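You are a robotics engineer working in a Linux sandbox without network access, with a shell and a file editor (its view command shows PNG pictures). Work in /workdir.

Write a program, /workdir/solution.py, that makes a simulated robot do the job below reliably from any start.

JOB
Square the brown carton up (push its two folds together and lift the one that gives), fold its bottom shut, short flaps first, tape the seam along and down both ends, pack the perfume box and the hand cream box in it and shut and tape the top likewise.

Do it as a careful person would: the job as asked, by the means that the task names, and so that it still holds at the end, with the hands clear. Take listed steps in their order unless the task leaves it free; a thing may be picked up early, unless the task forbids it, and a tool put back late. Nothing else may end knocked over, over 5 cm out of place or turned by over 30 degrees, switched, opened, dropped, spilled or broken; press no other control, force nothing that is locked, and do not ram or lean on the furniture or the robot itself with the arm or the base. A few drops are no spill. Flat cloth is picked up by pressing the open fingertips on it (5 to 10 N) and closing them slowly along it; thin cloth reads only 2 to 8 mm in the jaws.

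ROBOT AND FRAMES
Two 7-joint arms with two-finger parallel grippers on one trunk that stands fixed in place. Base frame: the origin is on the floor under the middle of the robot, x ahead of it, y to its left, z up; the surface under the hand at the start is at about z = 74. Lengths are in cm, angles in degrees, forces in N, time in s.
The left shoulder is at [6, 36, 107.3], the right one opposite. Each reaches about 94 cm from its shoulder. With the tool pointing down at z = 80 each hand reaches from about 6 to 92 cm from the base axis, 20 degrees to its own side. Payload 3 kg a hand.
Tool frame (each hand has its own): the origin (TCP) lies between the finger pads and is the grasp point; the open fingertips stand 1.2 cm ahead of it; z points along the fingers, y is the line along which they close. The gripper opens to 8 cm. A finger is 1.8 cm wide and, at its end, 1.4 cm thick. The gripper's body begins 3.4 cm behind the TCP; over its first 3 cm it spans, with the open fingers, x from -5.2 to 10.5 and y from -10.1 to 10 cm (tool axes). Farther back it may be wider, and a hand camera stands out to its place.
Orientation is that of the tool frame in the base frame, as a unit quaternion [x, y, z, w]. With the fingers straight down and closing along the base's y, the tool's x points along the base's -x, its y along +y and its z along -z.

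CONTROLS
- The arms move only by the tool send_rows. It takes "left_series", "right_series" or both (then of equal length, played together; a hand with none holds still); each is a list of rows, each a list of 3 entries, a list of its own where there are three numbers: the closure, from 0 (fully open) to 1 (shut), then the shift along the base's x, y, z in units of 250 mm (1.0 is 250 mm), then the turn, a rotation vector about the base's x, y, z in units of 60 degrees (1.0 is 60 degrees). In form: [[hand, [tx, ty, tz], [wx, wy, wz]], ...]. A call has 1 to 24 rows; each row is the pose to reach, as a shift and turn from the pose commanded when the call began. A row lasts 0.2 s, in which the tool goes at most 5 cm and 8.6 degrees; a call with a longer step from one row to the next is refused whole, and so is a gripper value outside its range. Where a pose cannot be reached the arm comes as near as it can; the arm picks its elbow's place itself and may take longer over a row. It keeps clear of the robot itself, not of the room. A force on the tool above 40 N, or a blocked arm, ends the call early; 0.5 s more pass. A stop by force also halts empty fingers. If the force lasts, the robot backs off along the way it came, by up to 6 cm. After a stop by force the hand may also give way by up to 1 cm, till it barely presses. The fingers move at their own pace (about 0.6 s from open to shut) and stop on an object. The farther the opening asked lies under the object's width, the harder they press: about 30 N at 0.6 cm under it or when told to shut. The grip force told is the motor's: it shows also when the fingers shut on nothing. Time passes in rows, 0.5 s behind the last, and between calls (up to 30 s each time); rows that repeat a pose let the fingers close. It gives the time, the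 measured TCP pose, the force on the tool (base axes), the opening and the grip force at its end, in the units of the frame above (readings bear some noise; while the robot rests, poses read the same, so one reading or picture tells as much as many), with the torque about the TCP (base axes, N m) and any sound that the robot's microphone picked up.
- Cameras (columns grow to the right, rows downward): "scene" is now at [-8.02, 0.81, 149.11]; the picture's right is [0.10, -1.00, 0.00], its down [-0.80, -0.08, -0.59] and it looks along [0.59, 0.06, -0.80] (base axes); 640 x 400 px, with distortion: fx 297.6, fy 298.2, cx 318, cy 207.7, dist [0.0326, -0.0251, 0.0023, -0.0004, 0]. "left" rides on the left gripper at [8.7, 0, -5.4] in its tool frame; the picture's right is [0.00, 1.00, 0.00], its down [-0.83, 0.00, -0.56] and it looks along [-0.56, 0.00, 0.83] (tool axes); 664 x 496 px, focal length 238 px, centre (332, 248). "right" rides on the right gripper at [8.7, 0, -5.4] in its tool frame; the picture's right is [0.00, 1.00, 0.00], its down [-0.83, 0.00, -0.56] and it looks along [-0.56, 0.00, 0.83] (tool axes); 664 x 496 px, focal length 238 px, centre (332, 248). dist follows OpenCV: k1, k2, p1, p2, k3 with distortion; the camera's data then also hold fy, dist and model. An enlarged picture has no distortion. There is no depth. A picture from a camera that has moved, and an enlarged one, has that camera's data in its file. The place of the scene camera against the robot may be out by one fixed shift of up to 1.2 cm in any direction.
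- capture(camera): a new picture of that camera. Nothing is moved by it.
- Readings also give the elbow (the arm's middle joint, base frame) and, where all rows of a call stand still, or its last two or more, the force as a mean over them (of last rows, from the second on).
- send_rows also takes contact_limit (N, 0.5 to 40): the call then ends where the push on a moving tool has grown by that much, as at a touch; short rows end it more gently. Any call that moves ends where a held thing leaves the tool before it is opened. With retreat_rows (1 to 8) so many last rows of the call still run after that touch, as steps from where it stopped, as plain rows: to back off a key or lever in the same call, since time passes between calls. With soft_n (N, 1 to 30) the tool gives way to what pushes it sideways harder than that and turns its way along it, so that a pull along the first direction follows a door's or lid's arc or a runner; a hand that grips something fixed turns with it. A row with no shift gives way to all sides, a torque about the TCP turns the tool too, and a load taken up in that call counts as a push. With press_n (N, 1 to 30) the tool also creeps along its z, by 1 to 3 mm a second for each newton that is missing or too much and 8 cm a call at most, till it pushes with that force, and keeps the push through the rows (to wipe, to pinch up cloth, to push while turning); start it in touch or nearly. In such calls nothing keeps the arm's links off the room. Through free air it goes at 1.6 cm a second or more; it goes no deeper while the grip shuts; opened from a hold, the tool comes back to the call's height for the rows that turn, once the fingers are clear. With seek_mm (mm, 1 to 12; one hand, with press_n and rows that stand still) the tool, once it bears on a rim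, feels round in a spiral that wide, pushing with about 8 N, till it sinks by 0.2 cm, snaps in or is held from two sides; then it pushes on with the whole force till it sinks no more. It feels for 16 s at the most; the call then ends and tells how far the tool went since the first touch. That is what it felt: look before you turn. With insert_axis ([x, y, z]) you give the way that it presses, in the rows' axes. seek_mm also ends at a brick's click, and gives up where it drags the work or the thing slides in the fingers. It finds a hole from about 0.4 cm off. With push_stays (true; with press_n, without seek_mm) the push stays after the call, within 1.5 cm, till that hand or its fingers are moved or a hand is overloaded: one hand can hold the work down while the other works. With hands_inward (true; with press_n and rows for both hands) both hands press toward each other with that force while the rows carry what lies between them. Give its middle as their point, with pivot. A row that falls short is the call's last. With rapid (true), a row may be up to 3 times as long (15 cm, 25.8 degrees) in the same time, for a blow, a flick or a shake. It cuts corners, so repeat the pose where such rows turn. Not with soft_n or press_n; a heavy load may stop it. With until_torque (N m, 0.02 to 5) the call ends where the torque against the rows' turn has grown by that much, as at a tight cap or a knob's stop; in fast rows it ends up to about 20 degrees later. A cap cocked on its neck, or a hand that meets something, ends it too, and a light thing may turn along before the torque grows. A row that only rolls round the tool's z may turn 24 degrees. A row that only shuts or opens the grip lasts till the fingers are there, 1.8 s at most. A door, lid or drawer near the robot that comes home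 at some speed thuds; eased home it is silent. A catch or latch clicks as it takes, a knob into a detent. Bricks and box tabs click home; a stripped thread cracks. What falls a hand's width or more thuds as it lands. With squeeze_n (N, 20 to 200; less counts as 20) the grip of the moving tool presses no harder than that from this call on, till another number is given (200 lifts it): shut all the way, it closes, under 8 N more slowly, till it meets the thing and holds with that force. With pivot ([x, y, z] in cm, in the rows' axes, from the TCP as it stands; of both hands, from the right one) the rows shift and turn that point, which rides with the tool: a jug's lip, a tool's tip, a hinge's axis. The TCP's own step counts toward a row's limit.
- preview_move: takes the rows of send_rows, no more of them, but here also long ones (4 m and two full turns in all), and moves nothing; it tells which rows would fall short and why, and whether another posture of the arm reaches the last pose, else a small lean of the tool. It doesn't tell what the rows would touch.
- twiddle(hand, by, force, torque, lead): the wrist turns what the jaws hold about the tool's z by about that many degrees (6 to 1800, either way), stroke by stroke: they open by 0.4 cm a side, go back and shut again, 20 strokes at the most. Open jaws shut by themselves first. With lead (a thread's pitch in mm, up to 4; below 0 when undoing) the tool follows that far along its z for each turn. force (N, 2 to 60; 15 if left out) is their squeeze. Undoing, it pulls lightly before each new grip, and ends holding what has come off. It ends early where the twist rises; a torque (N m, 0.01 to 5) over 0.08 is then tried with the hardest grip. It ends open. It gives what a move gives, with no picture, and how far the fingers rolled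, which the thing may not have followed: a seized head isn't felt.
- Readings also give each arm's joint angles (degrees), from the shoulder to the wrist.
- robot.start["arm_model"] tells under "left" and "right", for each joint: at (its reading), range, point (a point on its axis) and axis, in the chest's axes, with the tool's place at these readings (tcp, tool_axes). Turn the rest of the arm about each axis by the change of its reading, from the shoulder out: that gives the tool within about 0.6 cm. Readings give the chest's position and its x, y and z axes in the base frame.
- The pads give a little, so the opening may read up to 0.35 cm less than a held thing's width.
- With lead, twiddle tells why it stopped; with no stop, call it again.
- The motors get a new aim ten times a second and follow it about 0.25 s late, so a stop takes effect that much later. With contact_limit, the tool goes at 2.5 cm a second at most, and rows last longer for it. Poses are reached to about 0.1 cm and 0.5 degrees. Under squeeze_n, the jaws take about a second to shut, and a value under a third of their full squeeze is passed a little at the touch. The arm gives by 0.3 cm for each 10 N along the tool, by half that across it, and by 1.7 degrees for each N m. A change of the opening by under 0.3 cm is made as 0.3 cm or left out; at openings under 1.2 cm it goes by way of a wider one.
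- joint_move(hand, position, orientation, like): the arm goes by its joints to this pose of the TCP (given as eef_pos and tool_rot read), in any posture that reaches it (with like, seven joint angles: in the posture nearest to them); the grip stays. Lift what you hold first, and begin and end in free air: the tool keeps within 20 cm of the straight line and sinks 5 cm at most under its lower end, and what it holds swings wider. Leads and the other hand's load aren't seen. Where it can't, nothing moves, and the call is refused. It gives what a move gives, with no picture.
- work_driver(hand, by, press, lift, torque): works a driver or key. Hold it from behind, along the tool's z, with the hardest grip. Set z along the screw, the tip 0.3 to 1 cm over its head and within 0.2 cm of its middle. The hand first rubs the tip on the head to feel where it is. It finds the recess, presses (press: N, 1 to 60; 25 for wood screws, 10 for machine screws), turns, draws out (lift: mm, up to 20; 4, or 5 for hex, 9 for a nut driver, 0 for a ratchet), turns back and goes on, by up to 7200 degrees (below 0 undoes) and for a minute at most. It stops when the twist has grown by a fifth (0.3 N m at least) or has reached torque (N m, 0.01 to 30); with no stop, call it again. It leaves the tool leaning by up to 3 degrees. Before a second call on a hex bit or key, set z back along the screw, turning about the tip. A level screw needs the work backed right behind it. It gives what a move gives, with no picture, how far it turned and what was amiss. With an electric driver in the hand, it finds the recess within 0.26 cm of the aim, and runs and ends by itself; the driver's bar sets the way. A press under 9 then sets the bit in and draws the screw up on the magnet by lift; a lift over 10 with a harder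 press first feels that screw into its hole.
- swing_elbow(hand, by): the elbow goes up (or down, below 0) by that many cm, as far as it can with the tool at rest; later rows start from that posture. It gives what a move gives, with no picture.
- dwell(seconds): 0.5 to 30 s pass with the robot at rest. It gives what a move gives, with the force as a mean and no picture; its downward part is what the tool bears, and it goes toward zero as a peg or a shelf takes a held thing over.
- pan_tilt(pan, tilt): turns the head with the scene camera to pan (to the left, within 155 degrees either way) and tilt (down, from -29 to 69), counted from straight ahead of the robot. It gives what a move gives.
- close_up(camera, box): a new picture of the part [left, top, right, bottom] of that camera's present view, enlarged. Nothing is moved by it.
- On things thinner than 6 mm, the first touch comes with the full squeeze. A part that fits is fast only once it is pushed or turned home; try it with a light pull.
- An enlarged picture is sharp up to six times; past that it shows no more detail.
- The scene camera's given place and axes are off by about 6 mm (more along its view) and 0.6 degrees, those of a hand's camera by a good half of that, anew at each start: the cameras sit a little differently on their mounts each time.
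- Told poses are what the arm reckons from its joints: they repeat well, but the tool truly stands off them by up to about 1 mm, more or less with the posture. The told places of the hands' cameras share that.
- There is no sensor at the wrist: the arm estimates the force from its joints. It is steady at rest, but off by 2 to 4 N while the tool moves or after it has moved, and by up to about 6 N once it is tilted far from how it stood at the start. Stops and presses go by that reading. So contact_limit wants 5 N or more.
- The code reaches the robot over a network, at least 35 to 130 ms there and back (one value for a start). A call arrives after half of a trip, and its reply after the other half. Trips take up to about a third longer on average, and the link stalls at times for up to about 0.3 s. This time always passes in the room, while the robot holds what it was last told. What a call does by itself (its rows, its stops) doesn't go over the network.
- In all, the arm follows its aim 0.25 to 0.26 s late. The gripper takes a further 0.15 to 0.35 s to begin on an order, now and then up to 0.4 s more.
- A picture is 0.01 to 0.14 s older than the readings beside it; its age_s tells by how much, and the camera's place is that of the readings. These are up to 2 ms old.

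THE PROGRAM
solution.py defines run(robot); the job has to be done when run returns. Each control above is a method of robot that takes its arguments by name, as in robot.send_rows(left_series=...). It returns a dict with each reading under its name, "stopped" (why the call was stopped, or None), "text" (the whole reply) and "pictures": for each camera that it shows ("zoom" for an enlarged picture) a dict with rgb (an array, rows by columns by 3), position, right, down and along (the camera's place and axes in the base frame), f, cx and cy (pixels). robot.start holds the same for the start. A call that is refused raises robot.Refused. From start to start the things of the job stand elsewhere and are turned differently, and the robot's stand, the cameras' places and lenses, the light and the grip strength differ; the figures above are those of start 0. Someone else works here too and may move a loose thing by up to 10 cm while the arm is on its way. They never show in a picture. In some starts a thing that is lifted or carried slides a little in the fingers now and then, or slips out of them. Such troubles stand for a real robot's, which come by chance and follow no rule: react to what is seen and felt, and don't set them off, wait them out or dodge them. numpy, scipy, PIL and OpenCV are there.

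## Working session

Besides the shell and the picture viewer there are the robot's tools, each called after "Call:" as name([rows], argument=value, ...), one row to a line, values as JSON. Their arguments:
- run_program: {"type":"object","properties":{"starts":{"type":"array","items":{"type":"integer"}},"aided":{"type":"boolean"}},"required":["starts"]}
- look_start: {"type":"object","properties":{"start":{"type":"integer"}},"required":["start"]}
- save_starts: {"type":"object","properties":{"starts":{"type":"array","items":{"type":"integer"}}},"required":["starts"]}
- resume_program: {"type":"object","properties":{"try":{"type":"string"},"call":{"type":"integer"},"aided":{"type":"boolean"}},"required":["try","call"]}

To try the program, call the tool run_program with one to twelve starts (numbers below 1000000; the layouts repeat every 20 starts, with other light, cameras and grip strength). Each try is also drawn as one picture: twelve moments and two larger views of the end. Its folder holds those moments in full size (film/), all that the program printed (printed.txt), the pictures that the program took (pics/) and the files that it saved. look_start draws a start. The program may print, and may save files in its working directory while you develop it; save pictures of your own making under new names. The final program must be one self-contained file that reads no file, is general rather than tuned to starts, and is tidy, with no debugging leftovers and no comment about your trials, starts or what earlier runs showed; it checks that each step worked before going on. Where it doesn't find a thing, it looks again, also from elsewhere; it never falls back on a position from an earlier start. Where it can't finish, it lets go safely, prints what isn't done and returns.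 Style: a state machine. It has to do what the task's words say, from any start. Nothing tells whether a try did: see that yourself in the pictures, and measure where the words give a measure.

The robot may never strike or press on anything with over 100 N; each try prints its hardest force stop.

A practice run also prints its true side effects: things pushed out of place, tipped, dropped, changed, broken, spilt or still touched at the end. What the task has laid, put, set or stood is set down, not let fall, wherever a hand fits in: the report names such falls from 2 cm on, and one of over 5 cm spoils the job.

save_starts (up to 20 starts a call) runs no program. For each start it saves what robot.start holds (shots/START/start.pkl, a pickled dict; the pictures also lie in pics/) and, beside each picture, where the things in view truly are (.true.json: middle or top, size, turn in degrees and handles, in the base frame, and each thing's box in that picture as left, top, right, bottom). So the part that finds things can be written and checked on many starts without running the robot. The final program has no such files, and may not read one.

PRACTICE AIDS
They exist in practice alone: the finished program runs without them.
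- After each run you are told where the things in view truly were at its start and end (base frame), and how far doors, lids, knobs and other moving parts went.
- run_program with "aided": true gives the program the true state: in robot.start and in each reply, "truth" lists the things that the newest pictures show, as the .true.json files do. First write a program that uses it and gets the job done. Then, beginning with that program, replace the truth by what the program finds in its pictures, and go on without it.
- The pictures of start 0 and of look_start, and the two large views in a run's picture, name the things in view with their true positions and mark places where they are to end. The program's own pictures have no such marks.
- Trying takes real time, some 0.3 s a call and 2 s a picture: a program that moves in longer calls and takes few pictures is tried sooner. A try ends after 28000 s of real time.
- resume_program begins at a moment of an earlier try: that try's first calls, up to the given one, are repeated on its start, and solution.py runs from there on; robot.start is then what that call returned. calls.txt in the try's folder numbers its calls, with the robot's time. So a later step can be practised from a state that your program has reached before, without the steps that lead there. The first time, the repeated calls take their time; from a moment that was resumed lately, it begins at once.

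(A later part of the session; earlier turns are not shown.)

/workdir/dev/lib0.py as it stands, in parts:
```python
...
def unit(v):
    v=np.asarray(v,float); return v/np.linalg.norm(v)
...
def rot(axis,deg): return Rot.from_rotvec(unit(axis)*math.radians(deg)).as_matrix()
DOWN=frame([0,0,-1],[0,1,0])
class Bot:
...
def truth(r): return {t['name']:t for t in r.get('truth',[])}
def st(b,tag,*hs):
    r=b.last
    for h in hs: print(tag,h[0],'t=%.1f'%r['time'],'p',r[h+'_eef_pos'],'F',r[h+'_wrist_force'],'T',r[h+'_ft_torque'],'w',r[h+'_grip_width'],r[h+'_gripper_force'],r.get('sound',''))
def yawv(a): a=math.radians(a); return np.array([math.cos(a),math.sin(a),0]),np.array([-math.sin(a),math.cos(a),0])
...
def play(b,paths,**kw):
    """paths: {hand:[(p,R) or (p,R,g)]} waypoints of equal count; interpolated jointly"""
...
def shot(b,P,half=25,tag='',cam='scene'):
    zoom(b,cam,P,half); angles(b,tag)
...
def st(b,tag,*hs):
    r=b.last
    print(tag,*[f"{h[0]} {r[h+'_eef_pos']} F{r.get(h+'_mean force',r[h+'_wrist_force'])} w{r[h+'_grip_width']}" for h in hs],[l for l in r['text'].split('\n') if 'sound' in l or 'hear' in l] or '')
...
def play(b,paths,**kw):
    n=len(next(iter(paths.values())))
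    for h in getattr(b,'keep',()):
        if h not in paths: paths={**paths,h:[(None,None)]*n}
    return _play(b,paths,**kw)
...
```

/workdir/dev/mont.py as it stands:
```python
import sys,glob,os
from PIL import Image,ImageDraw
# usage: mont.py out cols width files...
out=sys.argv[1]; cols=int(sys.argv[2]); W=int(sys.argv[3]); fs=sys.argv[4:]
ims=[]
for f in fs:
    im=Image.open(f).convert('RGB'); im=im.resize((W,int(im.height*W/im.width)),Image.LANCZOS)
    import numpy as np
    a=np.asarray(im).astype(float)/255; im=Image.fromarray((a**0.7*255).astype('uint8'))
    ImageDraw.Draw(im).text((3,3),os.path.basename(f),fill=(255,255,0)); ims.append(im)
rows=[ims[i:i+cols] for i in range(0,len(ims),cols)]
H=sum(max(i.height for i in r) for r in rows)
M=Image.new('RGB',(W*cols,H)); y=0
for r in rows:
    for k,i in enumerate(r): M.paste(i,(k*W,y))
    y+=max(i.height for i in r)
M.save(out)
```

Call:
resume_program(try="019_start3", call=20, aided=true)

```text
start 3: the program ran to its end; ended at 86 s after 30 calls; force stops 0; side effects: parcel right is still touched; parcel left is still touched; picture: runs/024_start3/film.png
truly, at the start (base frame, cm): brown carton middle [45.5, -8.5, 74.2], turned -90.0 degrees; perfume box middle [49.5, 28.8, 76.4], turned -154.0 degrees; brown carton inside top [41.2, -8.5, 81.8], turned -90.0 degrees; hand cream box middle [55.3, 18.2, 76.2], turned -149.0 degrees; brown carton back top flap middle [54.1, -23.5, 75.1], turned to 0.0 degrees (shut 90.0, open 0.0); wooden tray middle [52.4, 23.5, 74.6], turned -61.0 degrees; brown carton back wall middle [45.5, -23.5, 75.1], turned to 178.0 degrees (shut 90.0, open 0.0); brown carton front top flap middle [54.1, -8.5, 74.2], turned to 0.0 degrees (shut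 90.0, open 0.0); brown carton left top flap middle [53.7, -5.0, 74.8], turned to 0.0 degrees (shut 90.0, open 0.0); brown carton left wall middle [45.5, -5.0, 74.8], turned to 2.0 degrees (shut 90.0, open 0.0); carton leaflet middle [85.5, -16.0, 87.3], turned -90.0 degrees; brown carton back bottom flap middle [36.8, -23.5, 75.1], turned to 0.0 degrees (shut 90.0, open 0.0); brown carton front bottom flap middle [36.8, -8.5, 74.2], turned to 0.0 degrees (shut 90.0, open 0.0); brown carton left bottom flap middle [37.2, -5.0, 74.8], turned to 0.0 degrees (shut 90.0, open 0.0); red tape gun middle [47.6, -47.0, 76.9], turned 0.0 degrees
truly, at the end (base frame, cm): brown carton middle [45.3, -20.1, 74.4], turned -90.0 degrees; perfume box middle [49.5, 28.8, 76.4], turned -154.0 degrees; hand cream box middle [55.3, 18.2, 76.2], turned -149.0 degrees; brown carton left wall middle [45.3, -9.1, 82.1], turned to 87.8 degrees (shut 90.0, open 0.0); brown carton right wall middle [45.3, -31.5, 82.2], turned to 87.8 degrees (shut 90.0, open 0.0); brown carton left top flap middle [53.5, -9.1, 82.1], turned to 0.0 degrees (shut 90.0, open 0.0); brown carton right bottom flap middle [37.0, -31.5, 82.2], turned to 0.0 degrees (shut 90.0, open 0.0); brown carton left bottom flap middle [37.0, -9.1, 82.1], turned to 0.0 degrees (shut 90.0, open 0.0); brown carton right top flap middle [53.5, -31.5, 82.1], turned to 0.0 degrees (shut 90.0, open 0.0); brown carton back wall middle [45.3, -20.5, 89.8], turned to 92.2 degrees (shut 90.0, open 0.0); brown carton back bottom flap middle [36.6, -20.5, 89.8], turned to 0.0 degrees (shut 90.0, open 0.0); brown carton back top flap middle [53.9, -20.5, 89.8], turned to 0.0 degrees (shut 90.0, open 0.0); red tape gun middle [47.6, -47.0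, 76.9], turned 0.0 degrees; brown carton front top flap middle [53.9, -20.1, 74.4], turned to 0.1 degrees (shut 90.0, open 0.0); brown carton front bottom flap middle [36.6, -20.1, 74.4], turned to 0.0 degrees (shut 90.0, open 0.0); wooden tray middle [52.4, 23.5, 74.6], turned -61.0 degrees
truly, parts that move: brown carton back top flap turns from 90 (shut) to 0 (open) degrees: 0 at the start, 0 to 0 on the way, 0 at the end; brown carton back wall turns from 90 (shut) to 0 (open) degrees: 178 at the start, 87.6 to 178 on the way, 92.2 at the end; brown carton front top flap turns from 90 (shut) to 0 (open) degrees: 0 at the start, 0 to 0.1 on the way, 0.1 at the end; brown carton left top flap turns from 90 (shut) to 0 (open) degrees: 0 at the start, 0 to 0 on the way, 0 at the end; brown carton left wall turns from 90 (shut) to 0 (open) degrees: 2 at the start, 2 to 92.4 on the way, 87.8 at the end; brown carton back bottom flap turns from 90 (shut) to 0 (open) degrees: 0 at the start, 0 to 0 on the way, 0 at the end; brown carton front bottom flap turns from 90 (shut) to 0 (open) degrees: 0 at the start, 0 to 0 on the way, 0 at the end; brown carton left bottom flap turns from 90 (shut) to 0 (open) degrees: 0 at the start, 0 to 0 on the way, 0 at the end
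free l [45.16, -6.32, 84.42] F[-1.68, 2.3, 0.05] w4.0 r [45.22, -34.69, 84.47] F[1.64, 0.35, -0.78] w4.0 
pinch l [45.32, -7.72, 84.48] F[-1.66, 11.2, -0.99] w4.0 r [45.26, -33.33, 84.55] F[0.86, -11.47, 0.09] w4.0 
x l [46.81, -7.72, 84.38] F[-1.8, 10.0, -0.5] w4.0 r [46.73, -33.35, 84.5] F[1.6, -9.6, -0.2] w4.0 
ANG (68, 0.5) Kw=88 lw=92 rw=92 | [45.3, -20.8, 74.2] -90.0 0
lift l [45.27, -7.7, 85.88] F[-1.0, 10.9, -0.4] w4.0 r [45.24, -33.33, 85.99] F[0.4, -8.8, -0.1] w4.0 
ANG (68, 0.5) Kw=89 lw=91 rw=91 | [45.3, -20.8, 74.2] -90.0 0
ANG later Kw=88 lw=92 rw=92 | [45.3, -20.8, 74.2] -90.0 0
free l [45.2, -6.4, 86.22] F[-0.57, 2.1, -0.88] w4.0 r [45.22, -34.6, 86.2] F[0.65, -0.2, -1.01] w4.0 
pinch l [45.28, -7.81, 86.24] F[-2.39, 13.69, 2.15] w4.0 r [45.27, -33.23, 86.2] F[1.39, -9.96, -1.62] w4.0 
x l [46.74, -7.83, 86.24] F[-3.6, 11.4, 4.8] w4.0 r [46.71, -33.24, 86.25] F[0.6, -9.5, -1.3] w4.0 
ANG (80, 0.5) Kw=89 lw=91 rw=91 | [46.8, -20.8, 74.2] -90.0 0
lift l [45.33, -7.8, 87.57] F[-2.8, 12.2, -2.7] w4.0 r [45.34, -33.19, 87.71] F[1.1, -10.5, -2.7] w4.0 
ANG (80, 0.5) Kw=92 lw=88 rw=88 | [45.4, -20.3, 75.6] -90.0 1
ANG later Kw=92 lw=88 rw=88 | [45.3, -20.2, 75.6] -90.0 1
free l [45.18, -6.41, 86.18] F[-1.33, 1.08, -0.34] w0.0 r [45.17, -34.63, 86.22] F[0.29, 0.22, -2.65] w0.0 
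pinch l [45.34, -7.79, 86.24] F[-2.89, 12.81, 4.7] w0.0 r [45.26, -33.21, 86.18] F[0.89, -11.37, -1.38] w0.0 
x l [46.84, -7.82, 86.22] F[-4.3, 12.7, 4.2] w0.0 r [46.69, -33.23, 86.28] F[-0.1, -9.5, -0.5] w0.0 
ANG (80, 1) Kw=92 lw=88 rw=88 | [46.7, -20.1, 74.2] -90.0 0
lift l [45.35, -7.77, 87.62] F[-1.8, 13.3, -1.3] w0.0 r [45.31, -33.2, 87.69] F[-0.4, -10.7, -1.1] w0.0 
ANG (80, 1) Kw=92 lw=88 rw=88 | [45.3, -20.1, 75.6] -90.0 0
ANG later Kw=92 lw=88 rw=88 | [45.3, -20.1, 75.6] -90.0 0
```

```bash
cd /workdir
cat dev/lib0.py > solution.py; cat >> solution.py <<'E'
def run(robot):
    b=Bot(robot); u,v=yawv(-90); c0=np.array([45.2,-20.5,74+7.86]); c1=np.array([47,-15,74+12.35])
    E=np.array([0.85,0,1.1]); be=math.radians(83); rad=unit(-v*0.5+Z*0.866); g=0.625
    def hand(s,out,phi,c):
        e=s*u; z=-rad*math.cos(be)-e*math.sin(be); x=-e*math.cos(be)+rad*math.sin(be)
        R=np.column_stack([x,np.cross(z,x),z]); p=e*(11.45+out)-v*1.2+Z*3.4-R@E; Q=rot(u,-phi)
        return (c+Q@p,Q@R,g)
    both=lambda out,phi,c,dz=0:{'left':hand(-1,out,phi,c+Z*dz),'right':hand(1,out,phi,c+Z*dz)}
    def go(ws,**kw): return play(b,{h:[w[h] for w in ws] for h in('left','right')},**kw)
    J=lambda:print(b.last['left_joint angles'],b.last['right_joint angles'])
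    go([both(4,0,c0,10),both(2,0,c0)]); go([both(-0.3,0,c0)],step=0.5,hold=3); st(b,'pinch','left','right'); J(); shot(b,c0,35,'pinch')
    H=lambda f:7.86*math.cos(math.radians(f))+12.35*math.sin(math.radians(f))
    cc=lambda f,dz:np.array([*(c0+(c1-c0)*f/90)[:2],74+H(f)+dz])
    go([both(-0.3,f,cc(f,1.2)) for f in np.linspace(0,90,19)],step=1.5,hold=2); st(b,'turned','left','right'); J(); shot(b,c0,35,'turned')
    go([both(-0.3,90,cc(90,0))],step=0.4,hold=2); st(b,'down','left','right')
    go([both(2,90,cc(90,0))],step=0.5); go([both(6,90,cc(90,14))]); 
    play(b,{'left':[([47,12,110],DOWN,0)],'right':[([47,-42,110],DOWN,0)]}); J(); shot(b,c1,28,'free')
    for n,t in b.truth.items():
        if 'brown' in n: print(n[13:],t.get('centre'),t.get('pivot'),t.get('axis'))
E
```

```text
(no output)
```

Call:
resume_program(try="024_start3", call=22, aided=true)

```text
start 3: the program ran to its end; ended at 74 s after 11 calls; force stops 0; side effects: none; picture: runs/025_start3/film.png
truly, at the start (base frame, cm): brown carton middle [45.5, -8.5, 74.2], turned -90.0 degrees; perfume box middle [49.5, 28.8, 76.4], turned -154.0 degrees; brown carton inside top [41.2, -8.5, 81.8], turned -90.0 degrees; hand cream box middle [55.3, 18.2, 76.2], turned -149.0 degrees; brown carton back top flap middle [54.1, -23.5, 75.1], turned to 0.0 degrees (shut 90.0, open 0.0); wooden tray middle [52.4, 23.5, 74.6], turned -61.0 degrees; brown carton back wall middle [45.5, -23.5, 75.1], turned to 178.0 degrees (shut 90.0, open 0.0); brown carton front top flap middle [54.1, -8.5, 74.2], turned to 0.0 degrees (shut 90.0, open 0.0); brown carton left top flap middle [53.7, -5.0, 74.8], turned to 0.0 degrees (shut 90.0, open 0.0); brown carton left wall middle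 [45.5, -5.0, 74.8], turned to 2.0 degrees (shut 90.0, open 0.0); carton leaflet middle [85.5, -16.0, 87.3], turned -90.0 degrees; brown carton back bottom flap middle [36.8, -23.5, 75.1], turned to 0.0 degrees (shut 90.0, open 0.0); brown carton front bottom flap middle [36.8, -8.5, 74.2], turned to 0.0 degrees (shut 90.0, open 0.0); brown carton left bottom flap middle [37.2, -5.0, 74.8], turned to 0.0 degrees (shut 90.0, open 0.0); red tape gun middle [47.6, -47.0, 76.9], turned 0.0 degrees
truly, at the end (base frame, cm): brown carton middle [39.4, -15.0, 86.4], turned -90.0 degrees; perfume box middle [49.5, 28.8, 76.4], turned -154.0 degrees; brown carton inside top [47.0, -15.0, 90.6], turned -90.0 degrees; hand cream box middle [55.3, 18.2, 76.2], turned -149.0 degrees; brown carton right bottom flap middle [47.1, -26.2, 94.6], turned to 0.0 degrees (shut 90.0, open 0.0); brown carton left bottom flap middle [47.1, -3.8, 94.6], turned to 0.0 degrees (shut 90.0, open 0.0); brown carton right wall middle [47.1, -26.2, 86.4], turned to 89.7 degrees (shut 90.0, open 0.0); brown carton left wall middle [47.1, -3.8, 86.4], turned to 89.7 degrees (shut 90.0, open 0.0); brown carton front bottom flap middle [39.4, -15.0, 95.0], turned to 0.0 degrees (shut 90.0, open 0.0); brown carton back bottom flap middle [54.7, -15.0, 95.0], turned to 0.0 degrees (shut 90.0, open 0.0); red tape gun middle [47.6, -47.0, 76.9], turned 0.0 degrees; brown carton right top flap middle [47.1, -26.2, 78.2], turned to 0.0 degrees (shut 90.0, open 0.0); brown carton left top flap middle [47.0, -3.8, 78.2], turned to 0.0 degrees (shut 90.0, open 0.0); brown carton back wall middle [54.7, -15.0, 86.4], turned to 90.3 degrees (shut 90.0, open 0.0); wooden tray middle [52.4, 23.5, 74.6], turned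 -61.0 degrees; brown carton front top flap middle [39.4, -15.0, 77.8], turned to 0.6 degrees (shut 90.0, open 0.0)
truly, parts that move: brown carton back top flap turns from 90 (shut) to 0 (open) degrees: 0 at the start, 0 to 0.1 on the way, -0 at the end; brown carton back wall turns from 90 (shut) to 0 (open) degrees: 178 at the start, 87.6 to 178 on the way, 90.3 at the end; brown carton front top flap turns from 90 (shut) to 0 (open) degrees: 0 at the start, 0 to 0.6 on the way, 0.6 at the end; brown carton left top flap turns from 90 (shut) to 0 (open) degrees: 0 at the start, 0 to 0 on the way, 0 at the end; brown carton left wall turns from 90 (shut) to 0 (open) degrees: 2 at the start, 2 to 92.4 on the way, 89.7 at the end; brown carton back bottom flap turns from 90 (shut) to 0 (open) degrees: 0 at the start, 0 to 0 on the way, 0 at the end; brown carton front bottom flap turns from 90 (shut) to 0 (open) degrees: 0 at the start, 0 to 0 on the way, 0 at the end; brown carton left bottom flap turns from 90 (shut) to 0 (open) degrees: 0 at the start, 0 to 0 on the way, 0 at the end
pinch l [44.42, -7.89, 84.63] F[1.82, 8.95, 2.06] w3.0 r [44.37, -33.23, 84.63] F[0.89, -7.64, -0.29] w3.0 
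[0.4, 38.7, 33.9, 129.3, 116.9, 58.0, -25.3] [-26.9, 29.0, 1.4, 138.2, 67.1, 88.3, -18.4]
ANG pinch Kw=89 lw=91 rw=91 | [45.3, -20.7, 74.2] -90.0 0
turned l [49.97, -2.34, 88.33] F[-1.19, 8.21, -0.74] w3.0 r [49.82, -27.69, 88.41] F[0.5, -6.6, -2.05] w3.0 
[-10.4, 38.2, 34.8, 124.4, 92.4, 63.2, 80.5] [-17.7, 29.4, 2.0, 129.2, 68.2, 93.3, 80.0]
ANG turned Kw=89 lw=91 rw=91 | [39.4, -15.1, 87.4] -90.0 90
down l [49.91, -2.39, 87.26] F[-1.87, 8.28, 4.46] w2.99 r [49.84, -27.74, 87.3] F[1.06, -7.93, 0.52] w3.0 
[-12.3, -18.0, 39.4, 129.2, 12.5, 65.1, 20.5] [-12.8, -24.6, 4.0, 139.5, 2.0, 65.1, -10.4]
ANG free Kw=90 lw=90 rw=90 | [39.4, -15.0, 86.4] -90.0 90
 [39.4, -15.0, 86.4] None None
inside None None None
right bottom flap [47.1, -26.2, 94.6] [47.1, -26.2, 90.8] [-1.0, 0.0, 0.0]
left bottom flap [47.1, -3.8, 94.6] [47.1, -3.8, 90.8] [1.0, 0.0, 0.0]
right wall [47.1, -26.2, 86.4] [39.6, -26.0, 86.4] [0.0, 0.0, 1.0]
left wall [47.1, -3.8, 86.4] [54.5, -4.0, 86.4] [0.0, 0.0, 1.0]
front bottom flap [39.4, -15.0, 95.0] [39.4, -15.0, 91.2] [0.0, 1.0, 0.0]
back bottom flap [54.7, -15.0, 95.0] [54.7, -15.0, 91.2] [0.0, -1.0, 0.0]
right top flap [47.1, -26.2, 78.2] [47.1, -26.2, 82.0] [1.0, 0.0, 0.0]
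left top flap [47.0, -3.8, 78.2] [47.0, -3.8, 82.0] [-1.0, 0.0, 0.0]
back wall [54.7, -15.0, 86.4] [54.6, -26.0, 86.4] [0.0, 0.0, 1.0]
front top flap [39.4, -15.0, 77.8] [39.4, -15.0, 81.6] [0.0, -1.0, 0.0]
```

```bash
cd /workdir; ls; ls runs | tail -30; cat dev/lib0.py
```

```text
dev
pics
runs
shots
solution.py
start0
002_start1
003_start0
004_start3
005_start9
006_start3
007_start3
008_start3
009_start3
010_start3
011_start3
012_start3
013_start1
014_start3
015_start3
016_start3
017_start3
018_start3
019_start3
020_start3
021_start3
022_start3
023_start3
024_start3
025_start3
import math, json
import numpy as np
import cv2
from PIL import Image
from scipy.spatial.transform import Rotation as Rot, Slerp

def unit(v):
    v=np.asarray(v,float); return v/np.linalg.norm(v)
def frame(z,y):
    z=unit(z); y=np.asarray(y,float); y=unit(y-z*(y@z)); return np.column_stack([np.cross(y,z),y,z])
def rot(axis,deg): return Rot.from_rotvec(unit(axis)*math.radians(deg)).as_matrix()
DOWN=frame([0,0,-1],[0,1,0])
class Bot:
    def __init__(s,robot):
        s.r=robot; s.last=robot.start; s.cmd={}; s.grip={}
        for h in('left','right'):
            s.sync(h); s.grip[h]=max(0,1-s.last[h+'_grip_width']/8)
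    def pose(s,h): return np.array(s.last[h+'_eef_pos'],float), Rot.from_quat(s.last[h+'_tool_rot']).as_matrix()
    def sync(s,h): s.cmd[h]=s.pose(h)
    def go(s,h,p=None,R=None,g=None,step=4.5,ang=8.0,hold=0,**kw):
        p0,R0=s.cmd[h]
        p=p0 if p is None else np.array(p,float); R=R0 if R is None else R
        if g is not None: s.grip[h]=g
        w=Rot.from_matrix(R@R0.T).as_rotvec()
        n=max(1,math.ceil(np.linalg.norm(p-p0)/step),math.ceil(np.degrees(np.linalg.norm(w))/ang))
        P=[(p0+(p-p0)*i/n,Rot.from_rotvec(w*i/n).as_matrix()@R0) for i in range(1,n+1)]
        P+=[P[-1]]*hold
        for k in range(0,len(P),24):
            a,A=s.cmd[h]
            rows=[[s.grip[h],list((q-a)/25),list(np.degrees(Rot.from_matrix(Q@A.T).as_rotvec())/60)] for q,Q in P[k:k+24]]
            s.last=s.r.send_rows(**{h+'_series':rows},**kw)
            s.cmd[h]=P[k:k+24][-1]
            if s.last['stopped']:
                print('STOP',s.last['stopped']); s.sync(h); break
        return s.last
CAM_P=np.array([8.7,0,-5.4]); CAM_A=unit([-0.562,0,0.827])
def proj(c,P):
    d=np.asarray(P,float)-c['position']; z=d@c['along']; x=d@c['right']/z; y=d@c['down']/z
    if 'dist' in c:
        k1,k2,p1,p2,k3=c['dist']; r=x*x+y*y; k=1+k1*r+k2*r*r+k3*r**3
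        x,y=x*k+2*p1*x*y+p2*(r+2*x*x),y*k+p1*(r+2*y*y)+2*p2*x*y
    return np.stack([c['cx']+c['f']*x,c['cy']+c.get('fy',c['f'])*y],-1)
def camdict(b,cam):
    if cam=='scene': return b.scene
    p,R=b.pose(cam)
    return dict(position=p+R@CAM_P,right=R[:,1],down=R@np.array([-0.827,0,-0.562]),along=R@CAM_A,f=238.4,cx=332,cy=248)
def zoom(b,cam,P,half):
    if not hasattr(b,'scene'): b.scene=b.r.start['pictures'].get('scene') or b.r.capture(camera='scene')['pictures']['scene']
    c=camdict(b,cam); q=proj(c,P); w=half*c['f']/((np.array(P)-c['position'])@c['along'])
    W,H=(640,400) if cam=='scene' else (664,496)
    box=[int(max(0,q[0]-w)),int(max(0,q[1]-w*.75)),int(min(W,q[0]+w)),int(min(H,q[1]+w*.75))]
    try:
        r=b.r.close_up(camera=cam,box=box)
    except Exception as e:
        print('zoom refused',box,e); return
    b.truth={t['name']:t for t in r.get('truth',[])}
    return r
def look_from(b,h,C,T,yhint=(0,1,0)):
    a=unit(np.array(T,float)-C); F=frame(a,yhint); R=F@frame(CAM_A,[0,1,0]).T
    return b.go(h,np.array(C)-R@CAM_P,R)
def truth(r): return {t['name']:t for t in r.get('truth',[])}
def st(b,tag,*hs):
    r=b.last
    for h in hs: print(tag,h[0],'t=%.1f'%r['time'],'p',r[h+'_eef_pos'],'F',r[h+'_wrist_force'],'T',r[h+'_ft_torque'],'w',r[h+'_grip_width'],r[h+'_gripper_force'],r.get('sound',''))
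def yawv(a): a=math.radians(a); return np.array([math.cos(a),math.sin(a),0]),np.array([-math.sin(a),math.cos(a),0])
Z=np.array([0,0,1.])
def play(b,paths,**kw):
    """paths: {hand:[(p,R) or (p,R,g)]} waypoints of equal count; interpolated jointly"""
    step=kw.pop('step',4.5); ang=kw.pop('ang',8.0); hold=kw.pop('hold',0)
    hs=list(paths); cur={h:(*b.cmd[h],b.grip[h]) for h in hs}; rows={h:[] for h in hs}
    for i in range(len(paths[hs[0]])):
        n=1; seg={}
        for h in hs:
            w=paths[h][i]; p0,R0,g0=cur[h]
            p=p0 if w[0] is None else np.array(w[0],float); R=R0 if w[1] is None else w[1]; g=w[2] if len(w)>2 else g0
            rv=Rot.from_matrix(R@R0.T).as_rotvec(); seg[h]=(p0,R0,p-p0,rv,g); cur[h]=(p,R,g)
            n=max(n,math.ceil(np.linalg.norm(p-p0)/step-1e-6),math.ceil(np.degrees(np.linalg.norm(rv))/ang-1e-6))
        for h in hs:
            p0,R0,d,rv,g=seg[h]
            rows[h]+=[(p0+d*k/n,Rot.from_rotvec(rv*k/n).as_matrix()@R0,g) for k in range(1,n+1)]
    for h in hs: rows[h]+=[rows[h][-1]]*hold
    for k in range(0,len(rows[hs[0]]),24):
        args={}
        for h in hs:
            a,A=b.cmd[h]
            args[h+'_series']=[[float(g),list((q-a)/25),list(np.degrees(Rot.from_matrix(Q@A.T).as_rotvec())/60)] for q,Q,g in rows[h][k:k+24]]
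        b.last=b.r.send_rows(**args,**kw)
        for h in hs:
            q,Q,g=rows[h][k:k+24][-1]; b.cmd[h]=(q,Q); b.grip[h]=g
            p,R=b.pose(h); e=np.linalg.norm(p-q); ea=np.degrees(Rot.from_matrix(R@Q.T).magnitude())
            if not b.last['stopped'] and (e>1.5 or ea>4): print('SHORT',h,round(e,1),round(ea,1),b.last[h+'_joint angles']); b.sync(h)
        if b.last['stopped']:
            if 'as much as was asked' not in b.last['stopped']: print('STOP',b.last['stopped'])
            for h in hs: b.sync(h)
            break
    return b.last
def _go(s,h,p=None,R=None,g=None,**kw): return play(s,{h:[(p,R) if g is None else (p,R,g)]},**kw)
Bot.go=_go
def angles(b,tag=''):
    T=b.truth; o=[]
    for n,t in T.items():
        if 'now' in t: o.append(''.join(w[0] for w in n.split()[2:]).replace('bb','Kb').replace('bt','Kt').replace('bw','Kw')+'=%.0f'%t['now'])
    print('ANG',tag,'t=%.0f'%b.last['time'],' '.join(sorted(o)),'| in',{k:v for k,v in T.get('brown carton inside',{}).items() if k in('top','yaw')},{k:v for k,v in T.get('brown carton',{}).items() if k in('centre','yaw','tilt')})
def shot(b,P,half=25,tag='',cam='scene'):
    zoom(b,cam,P,half); angles(b,tag)
def angles(b,tag=''):
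    T=b.truth; o=[]
    for n,t in T.items():
        if 'now' in t and (abs(t['now'])>0.9 or ALL): o.append(''.join(w[0] if w!='back' else 'K' for w in n.split()[2:])+'=%.0f'%t['now'])
    c=T.get('brown carton',{})
    print('ANG',tag,' '.join(sorted(o)),'|',c.get('centre'),c.get('yaw'),c.get('tilt'))
ALL=False
def st(b,tag,*hs):
    r=b.last
    print(tag,*[f"{h[0]} {r[h+'_eef_pos']} F{r.get(h+'_mean force',r[h+'_wrist_force'])} w{r[h+'_grip_width']}" for h in hs],[l for l in r['text'].split('\n') if 'sound' in l or 'hear' in l] or '')
_play=play
def play(b,paths,**kw):
    n=len(next(iter(paths.values())))
    for h in getattr(b,'keep',()):
        if h not in paths: paths={**paths,h:[(None,None)]*n}
    return _play(b,paths,**kw)
X=np.array([1.,0,0]); Y=np.array([0,1.,0])
```

```bash
cd /workdir; cat runs/025_start3/calls.txt | tail -40; sed -n '/^def run/,$p' runs/025_start3/solution.py; cat dev/kin.py; cat dev/last.sh
```

```text
1 3.6 s send_rows
2 6.4 s send_rows
3 9.6 s send_rows
4 15.1 s send_rows
5 15.2 s close_up
6 16.4 s send_rows
7 17.8 s send_rows
8 19.8 s send_rows
9 19.9 s close_up
10 25.3 s send_rows
11 25.4 s close_up
12 31.1 s dwell
13 31.2 s close_up
14 36.8 s dwell
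15 36.9 s close_up
16 42.5 s dwell
17 42.6 s close_up
18 46.4 s send_rows
19 47.4 s send_rows
20 47.5 s close_up
21 51.2 s send_rows
22 54.5 s send_rows
23 57.0 s send_rows
24 59.2 s send_rows
25 59.3 s capture
26 59.4 s close_up
27 64.2 s send_rows
28 64.3 s close_up
29 66.0 s send_rows
30 67.6 s send_rows
31 69.0 s send_rows
32 73.8 s send_rows
33 73.9 s close_up
def run(robot):
    b=Bot(robot); u,v=yawv(-90); c0=np.array([45.2,-20.5,74+7.86]); c1=np.array([47,-15,74+12.35])
    E=np.array([0.85,0,1.1]); be=math.radians(83); rad=unit(-v*0.5+Z*0.866); g=0.625
    def hand(s,out,phi,c):
        e=s*u; z=-rad*math.cos(be)-e*math.sin(be); x=-e*math.cos(be)+rad*math.sin(be)
        R=np.column_stack([x,np.cross(z,x),z]); p=e*(11.45+out)-v*1.2+Z*3.4-R@E; Q=rot(u,-phi)
        return (c+Q@p,Q@R,g)
    both=lambda out,phi,c,dz=0:{'left':hand(-1,out,phi,c+Z*dz),'right':hand(1,out,phi,c+Z*dz)}
    def go(ws,**kw): return play(b,{h:[w[h] for w in ws] for h in('left','right')},**kw)
    J=lambda:print(b.last['left_joint angles'],b.last['right_joint angles'])
    go([both(4,0,c0,10),both(2,0,c0)]); go([both(-0.3,0,c0)],step=0.5,hold=3); st(b,'pinch','left','right'); J(); shot(b,c0,35,'pinch')
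    H=lambda f:7.86*math.cos(math.radians(f))+12.35*math.sin(math.radians(f))
    cc=lambda f,dz:np.array([*(c0+(c1-c0)*f/90)[:2],74+H(f)+dz])
    go([both(-0.3,f,cc(f,1.2)) for f in np.linspace(0,90,19)],step=1.5,hold=2); st(b,'turned','left','right'); J(); shot(b,c0,35,'turned')
    go([both(-0.3,90,cc(90,0))],step=0.4,hold=2); st(b,'down','left','right')
    go([both(2,90,cc(90,0))],step=0.5); go([both(6,90,cc(90,14))]); 
    play(b,{'left':[([47,12,110],DOWN,0)],'right':[([47,-42,110],DOWN,0)]}); J(); shot(b,c1,28,'free')
    for n,t in b.truth.items():
        if 'brown' in n: print(n[13:],t.get('centre'),t.get('pivot'),t.get('axis'))
import numpy as np, math
from scipy.spatial.transform import Rotation as Rot
def rodr(a,t):
    K=np.array([[0,-a[2],a[1]],[a[2],0,-a[0]],[-a[1],a[0],0]]); return np.eye(3)+math.sin(t)*K+(1-math.cos(t))*K@K
class Arm:
    def __init__(s,start,h):
        m=start['arm_model'][h]; c=np.array(start['chest position'])
        s.q0=np.array(m['at']); s.lim=np.array(m['range']); s.P=np.array(m['point'])+c
        s.A=np.array(m['axis']); s.A/=np.linalg.norm(s.A,axis=1)[:,None]
        s.tcp=np.array(m['tcp'])+c; U,_,V=np.linalg.svd(np.array(m['tool_axes']).T); s.R=U@V
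    def fk(s,q):
        R=np.eye(3); t=np.zeros(3); P=[];A=[]
        for i in range(7):
            P.append(R@s.P[i]+t); A.append(R@s.A[i]); Q=rodr(s.A[i],math.radians(q[i]-s.q0[i]))
            t=t+R@(s.P[i]-Q@s.P[i]); R=R@Q
        return R@s.tcp+t,R@s.R,np.array(P),np.array(A)
    def ik(s,p,R,q,rest=None,it=40,pull=0.15):
        q=np.array(q,float); mid=s.lim.mean(1); half=(s.lim[:,1]-s.lim[:,0])/2
        for k in range(it):
            x,X,P,A=s.fk(q); e=np.r_[(p-x)/20,Rot.from_matrix(R@X.T).as_rotvec()]
            J=np.vstack([np.cross(A,x-P).T/20,A.T]); Ji=J.T@np.linalg.inv(J@J.T+1e-3*np.eye(6))
            n=(q-mid)/half; g=-n**7*0.6
            if rest is not None: g=g+pull*np.radians(rest-q)*np.array([1,.3,1,0,.3,0,0])
            d=Ji@e+((np.eye(7)-Ji@J)@g if k<it-6 else 0); d*=min(1,0.3/max(1e-9,abs(d).max()))
            q=np.clip(q+np.degrees(d),s.lim[:,0],s.lim[:,1])
        x,X,P,A=s.fk(q)
        return q,np.linalg.norm(p-x)+20*Rot.from_matrix(R@X.T).magnitude(),(np.minimum(q-s.lim[:,0],s.lim[:,1]-q)).min()
#!/bin/bash
# last.sh cols width [from] [count]: montage of the newest run's own pictures
d=$(ls -d /workdir/runs/* | sort -t/ -k4,4n | tail -1); [ -n "$RUN" ] && d=$(ls -d /workdir/runs/${RUN}_*)
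fs=$(ls $d/pics/*.png | grep -v '/000_' | tail -n +${3:-1} | head -n ${4:-100})
python3 /workdir/dev/mont.py /workdir/dev/a.png $1 $2 $fs; echo $d; echo $fs | wc -w
```

```bash
cd /workdir; ls runs/025_start3 runs/025_start3/pics runs/025_start3/film; cat runs/025_start3/printed.txt | tail -22; ls start0/pics; ls runs/005_start9/pics | head; ls dev
```

```text
runs/025_start3:
calls.txt
film
film.png
pics
printed.txt
solution.py

runs/025_start3/film:
00_47s.png
01_47s.png
02_55s.png
03_55s.png
04_59s.png
05_59s.png
06_64s.png
07_64s.png
08_74s.png
09_74s.png
10_74s.png
11_74s.png

runs/025_start3/pics:
034_scene.json
034_scene.png
035_zoom.json
035_zoom.png
037_zoom.json
037_zoom.png
044_zoom.json
044_zoom.png
pinch l [44.42, -7.89, 84.63] F[1.82, 8.95, 2.06] w3.0 r [44.37, -33.23, 84.63] F[0.89, -7.64, -0.29] w3.0 
[0.4, 38.7, 33.9, 129.3, 116.9, 58.0, -25.3] [-26.9, 29.0, 1.4, 138.2, 67.1, 88.3, -18.4]
ANG pinch Kw=89 lw=91 rw=91 | [45.3, -20.7, 74.2] -90.0 0
turned l [49.97, -2.34, 88.33] F[-1.19, 8.21, -0.74] w3.0 r [49.82, -27.69, 88.41] F[0.5, -6.6, -2.05] w3.0 
[-10.4, 38.2, 34.8, 124.4, 92.4, 63.2, 80.5] [-17.7, 29.4, 2.0, 129.2, 68.2, 93.3, 80.0]
ANG turned Kw=89 lw=91 rw=91 | [39.4, -15.1, 87.4] -90.0 90
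down l [49.91, -2.39, 87.26] F[-1.87, 8.28, 4.46] w2.99 r [49.84, -27.74, 87.3] F[1.06, -7.93, 0.52] w3.0 
[-12.3, -18.0, 39.4, 129.2, 12.5, 65.1, 20.5] [-12.8, -24.6, 4.0, 139.5, 2.0, 65.1, -10.4]
ANG free Kw=90 lw=90 rw=90 | [39.4, -15.0, 86.4] -90.0 90
 [39.4, -15.0, 86.4] None None
inside None None None
right bottom flap [47.1, -26.2, 94.6] [47.1, -26.2, 90.8] [-1.0, 0.0, 0.0]
left bottom flap [47.1, -3.8, 94.6] [47.1, -3.8, 90.8] [1.0, 0.0, 0.0]
right wall [47.1, -26.2, 86.4] [39.6, -26.0, 86.4] [0.0, 0.0, 1.0]
left wall [47.1, -3.8, 86.4] [54.5, -4.0, 86.4] [0.0, 0.0, 1.0]
front bottom flap [39.4, -15.0, 95.0] [39.4, -15.0, 91.2] [0.0, 1.0, 0.0]
back bottom flap [54.7, -15.0, 95.0] [54.7, -15.0, 91.2] [0.0, -1.0, 0.0]
right top flap [47.1, -26.2, 78.2] [47.1, -26.2, 82.0] [1.0, 0.0, 0.0]
left top flap [47.0, -3.8, 78.2] [47.0, -3.8, 82.0] [-1.0, 0.0, 0.0]
back wall [54.7, -15.0, 86.4] [54.6, -26.0, 86.4] [0.0, 0.0, 1.0]
front top flap [39.4, -15.0, 77.8] [39.4, -15.0, 81.6] [0.0, -1.0, 0.0]
000_left.json
000_left.png
000_right.json
000_right.png
000_scene.json
000_scene.png
000_left.json
000_left.png
000_right.json
000_right.png
000_scene.json
000_scene.png
005_zoom.json
005_zoom.png
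007_zoom.json
007_zoom.png
a.png
b.png
kin.py
last.sh
layouts.py
lib0.py
m0.png
m1.png
mont.py
rect.py
survey.py
```

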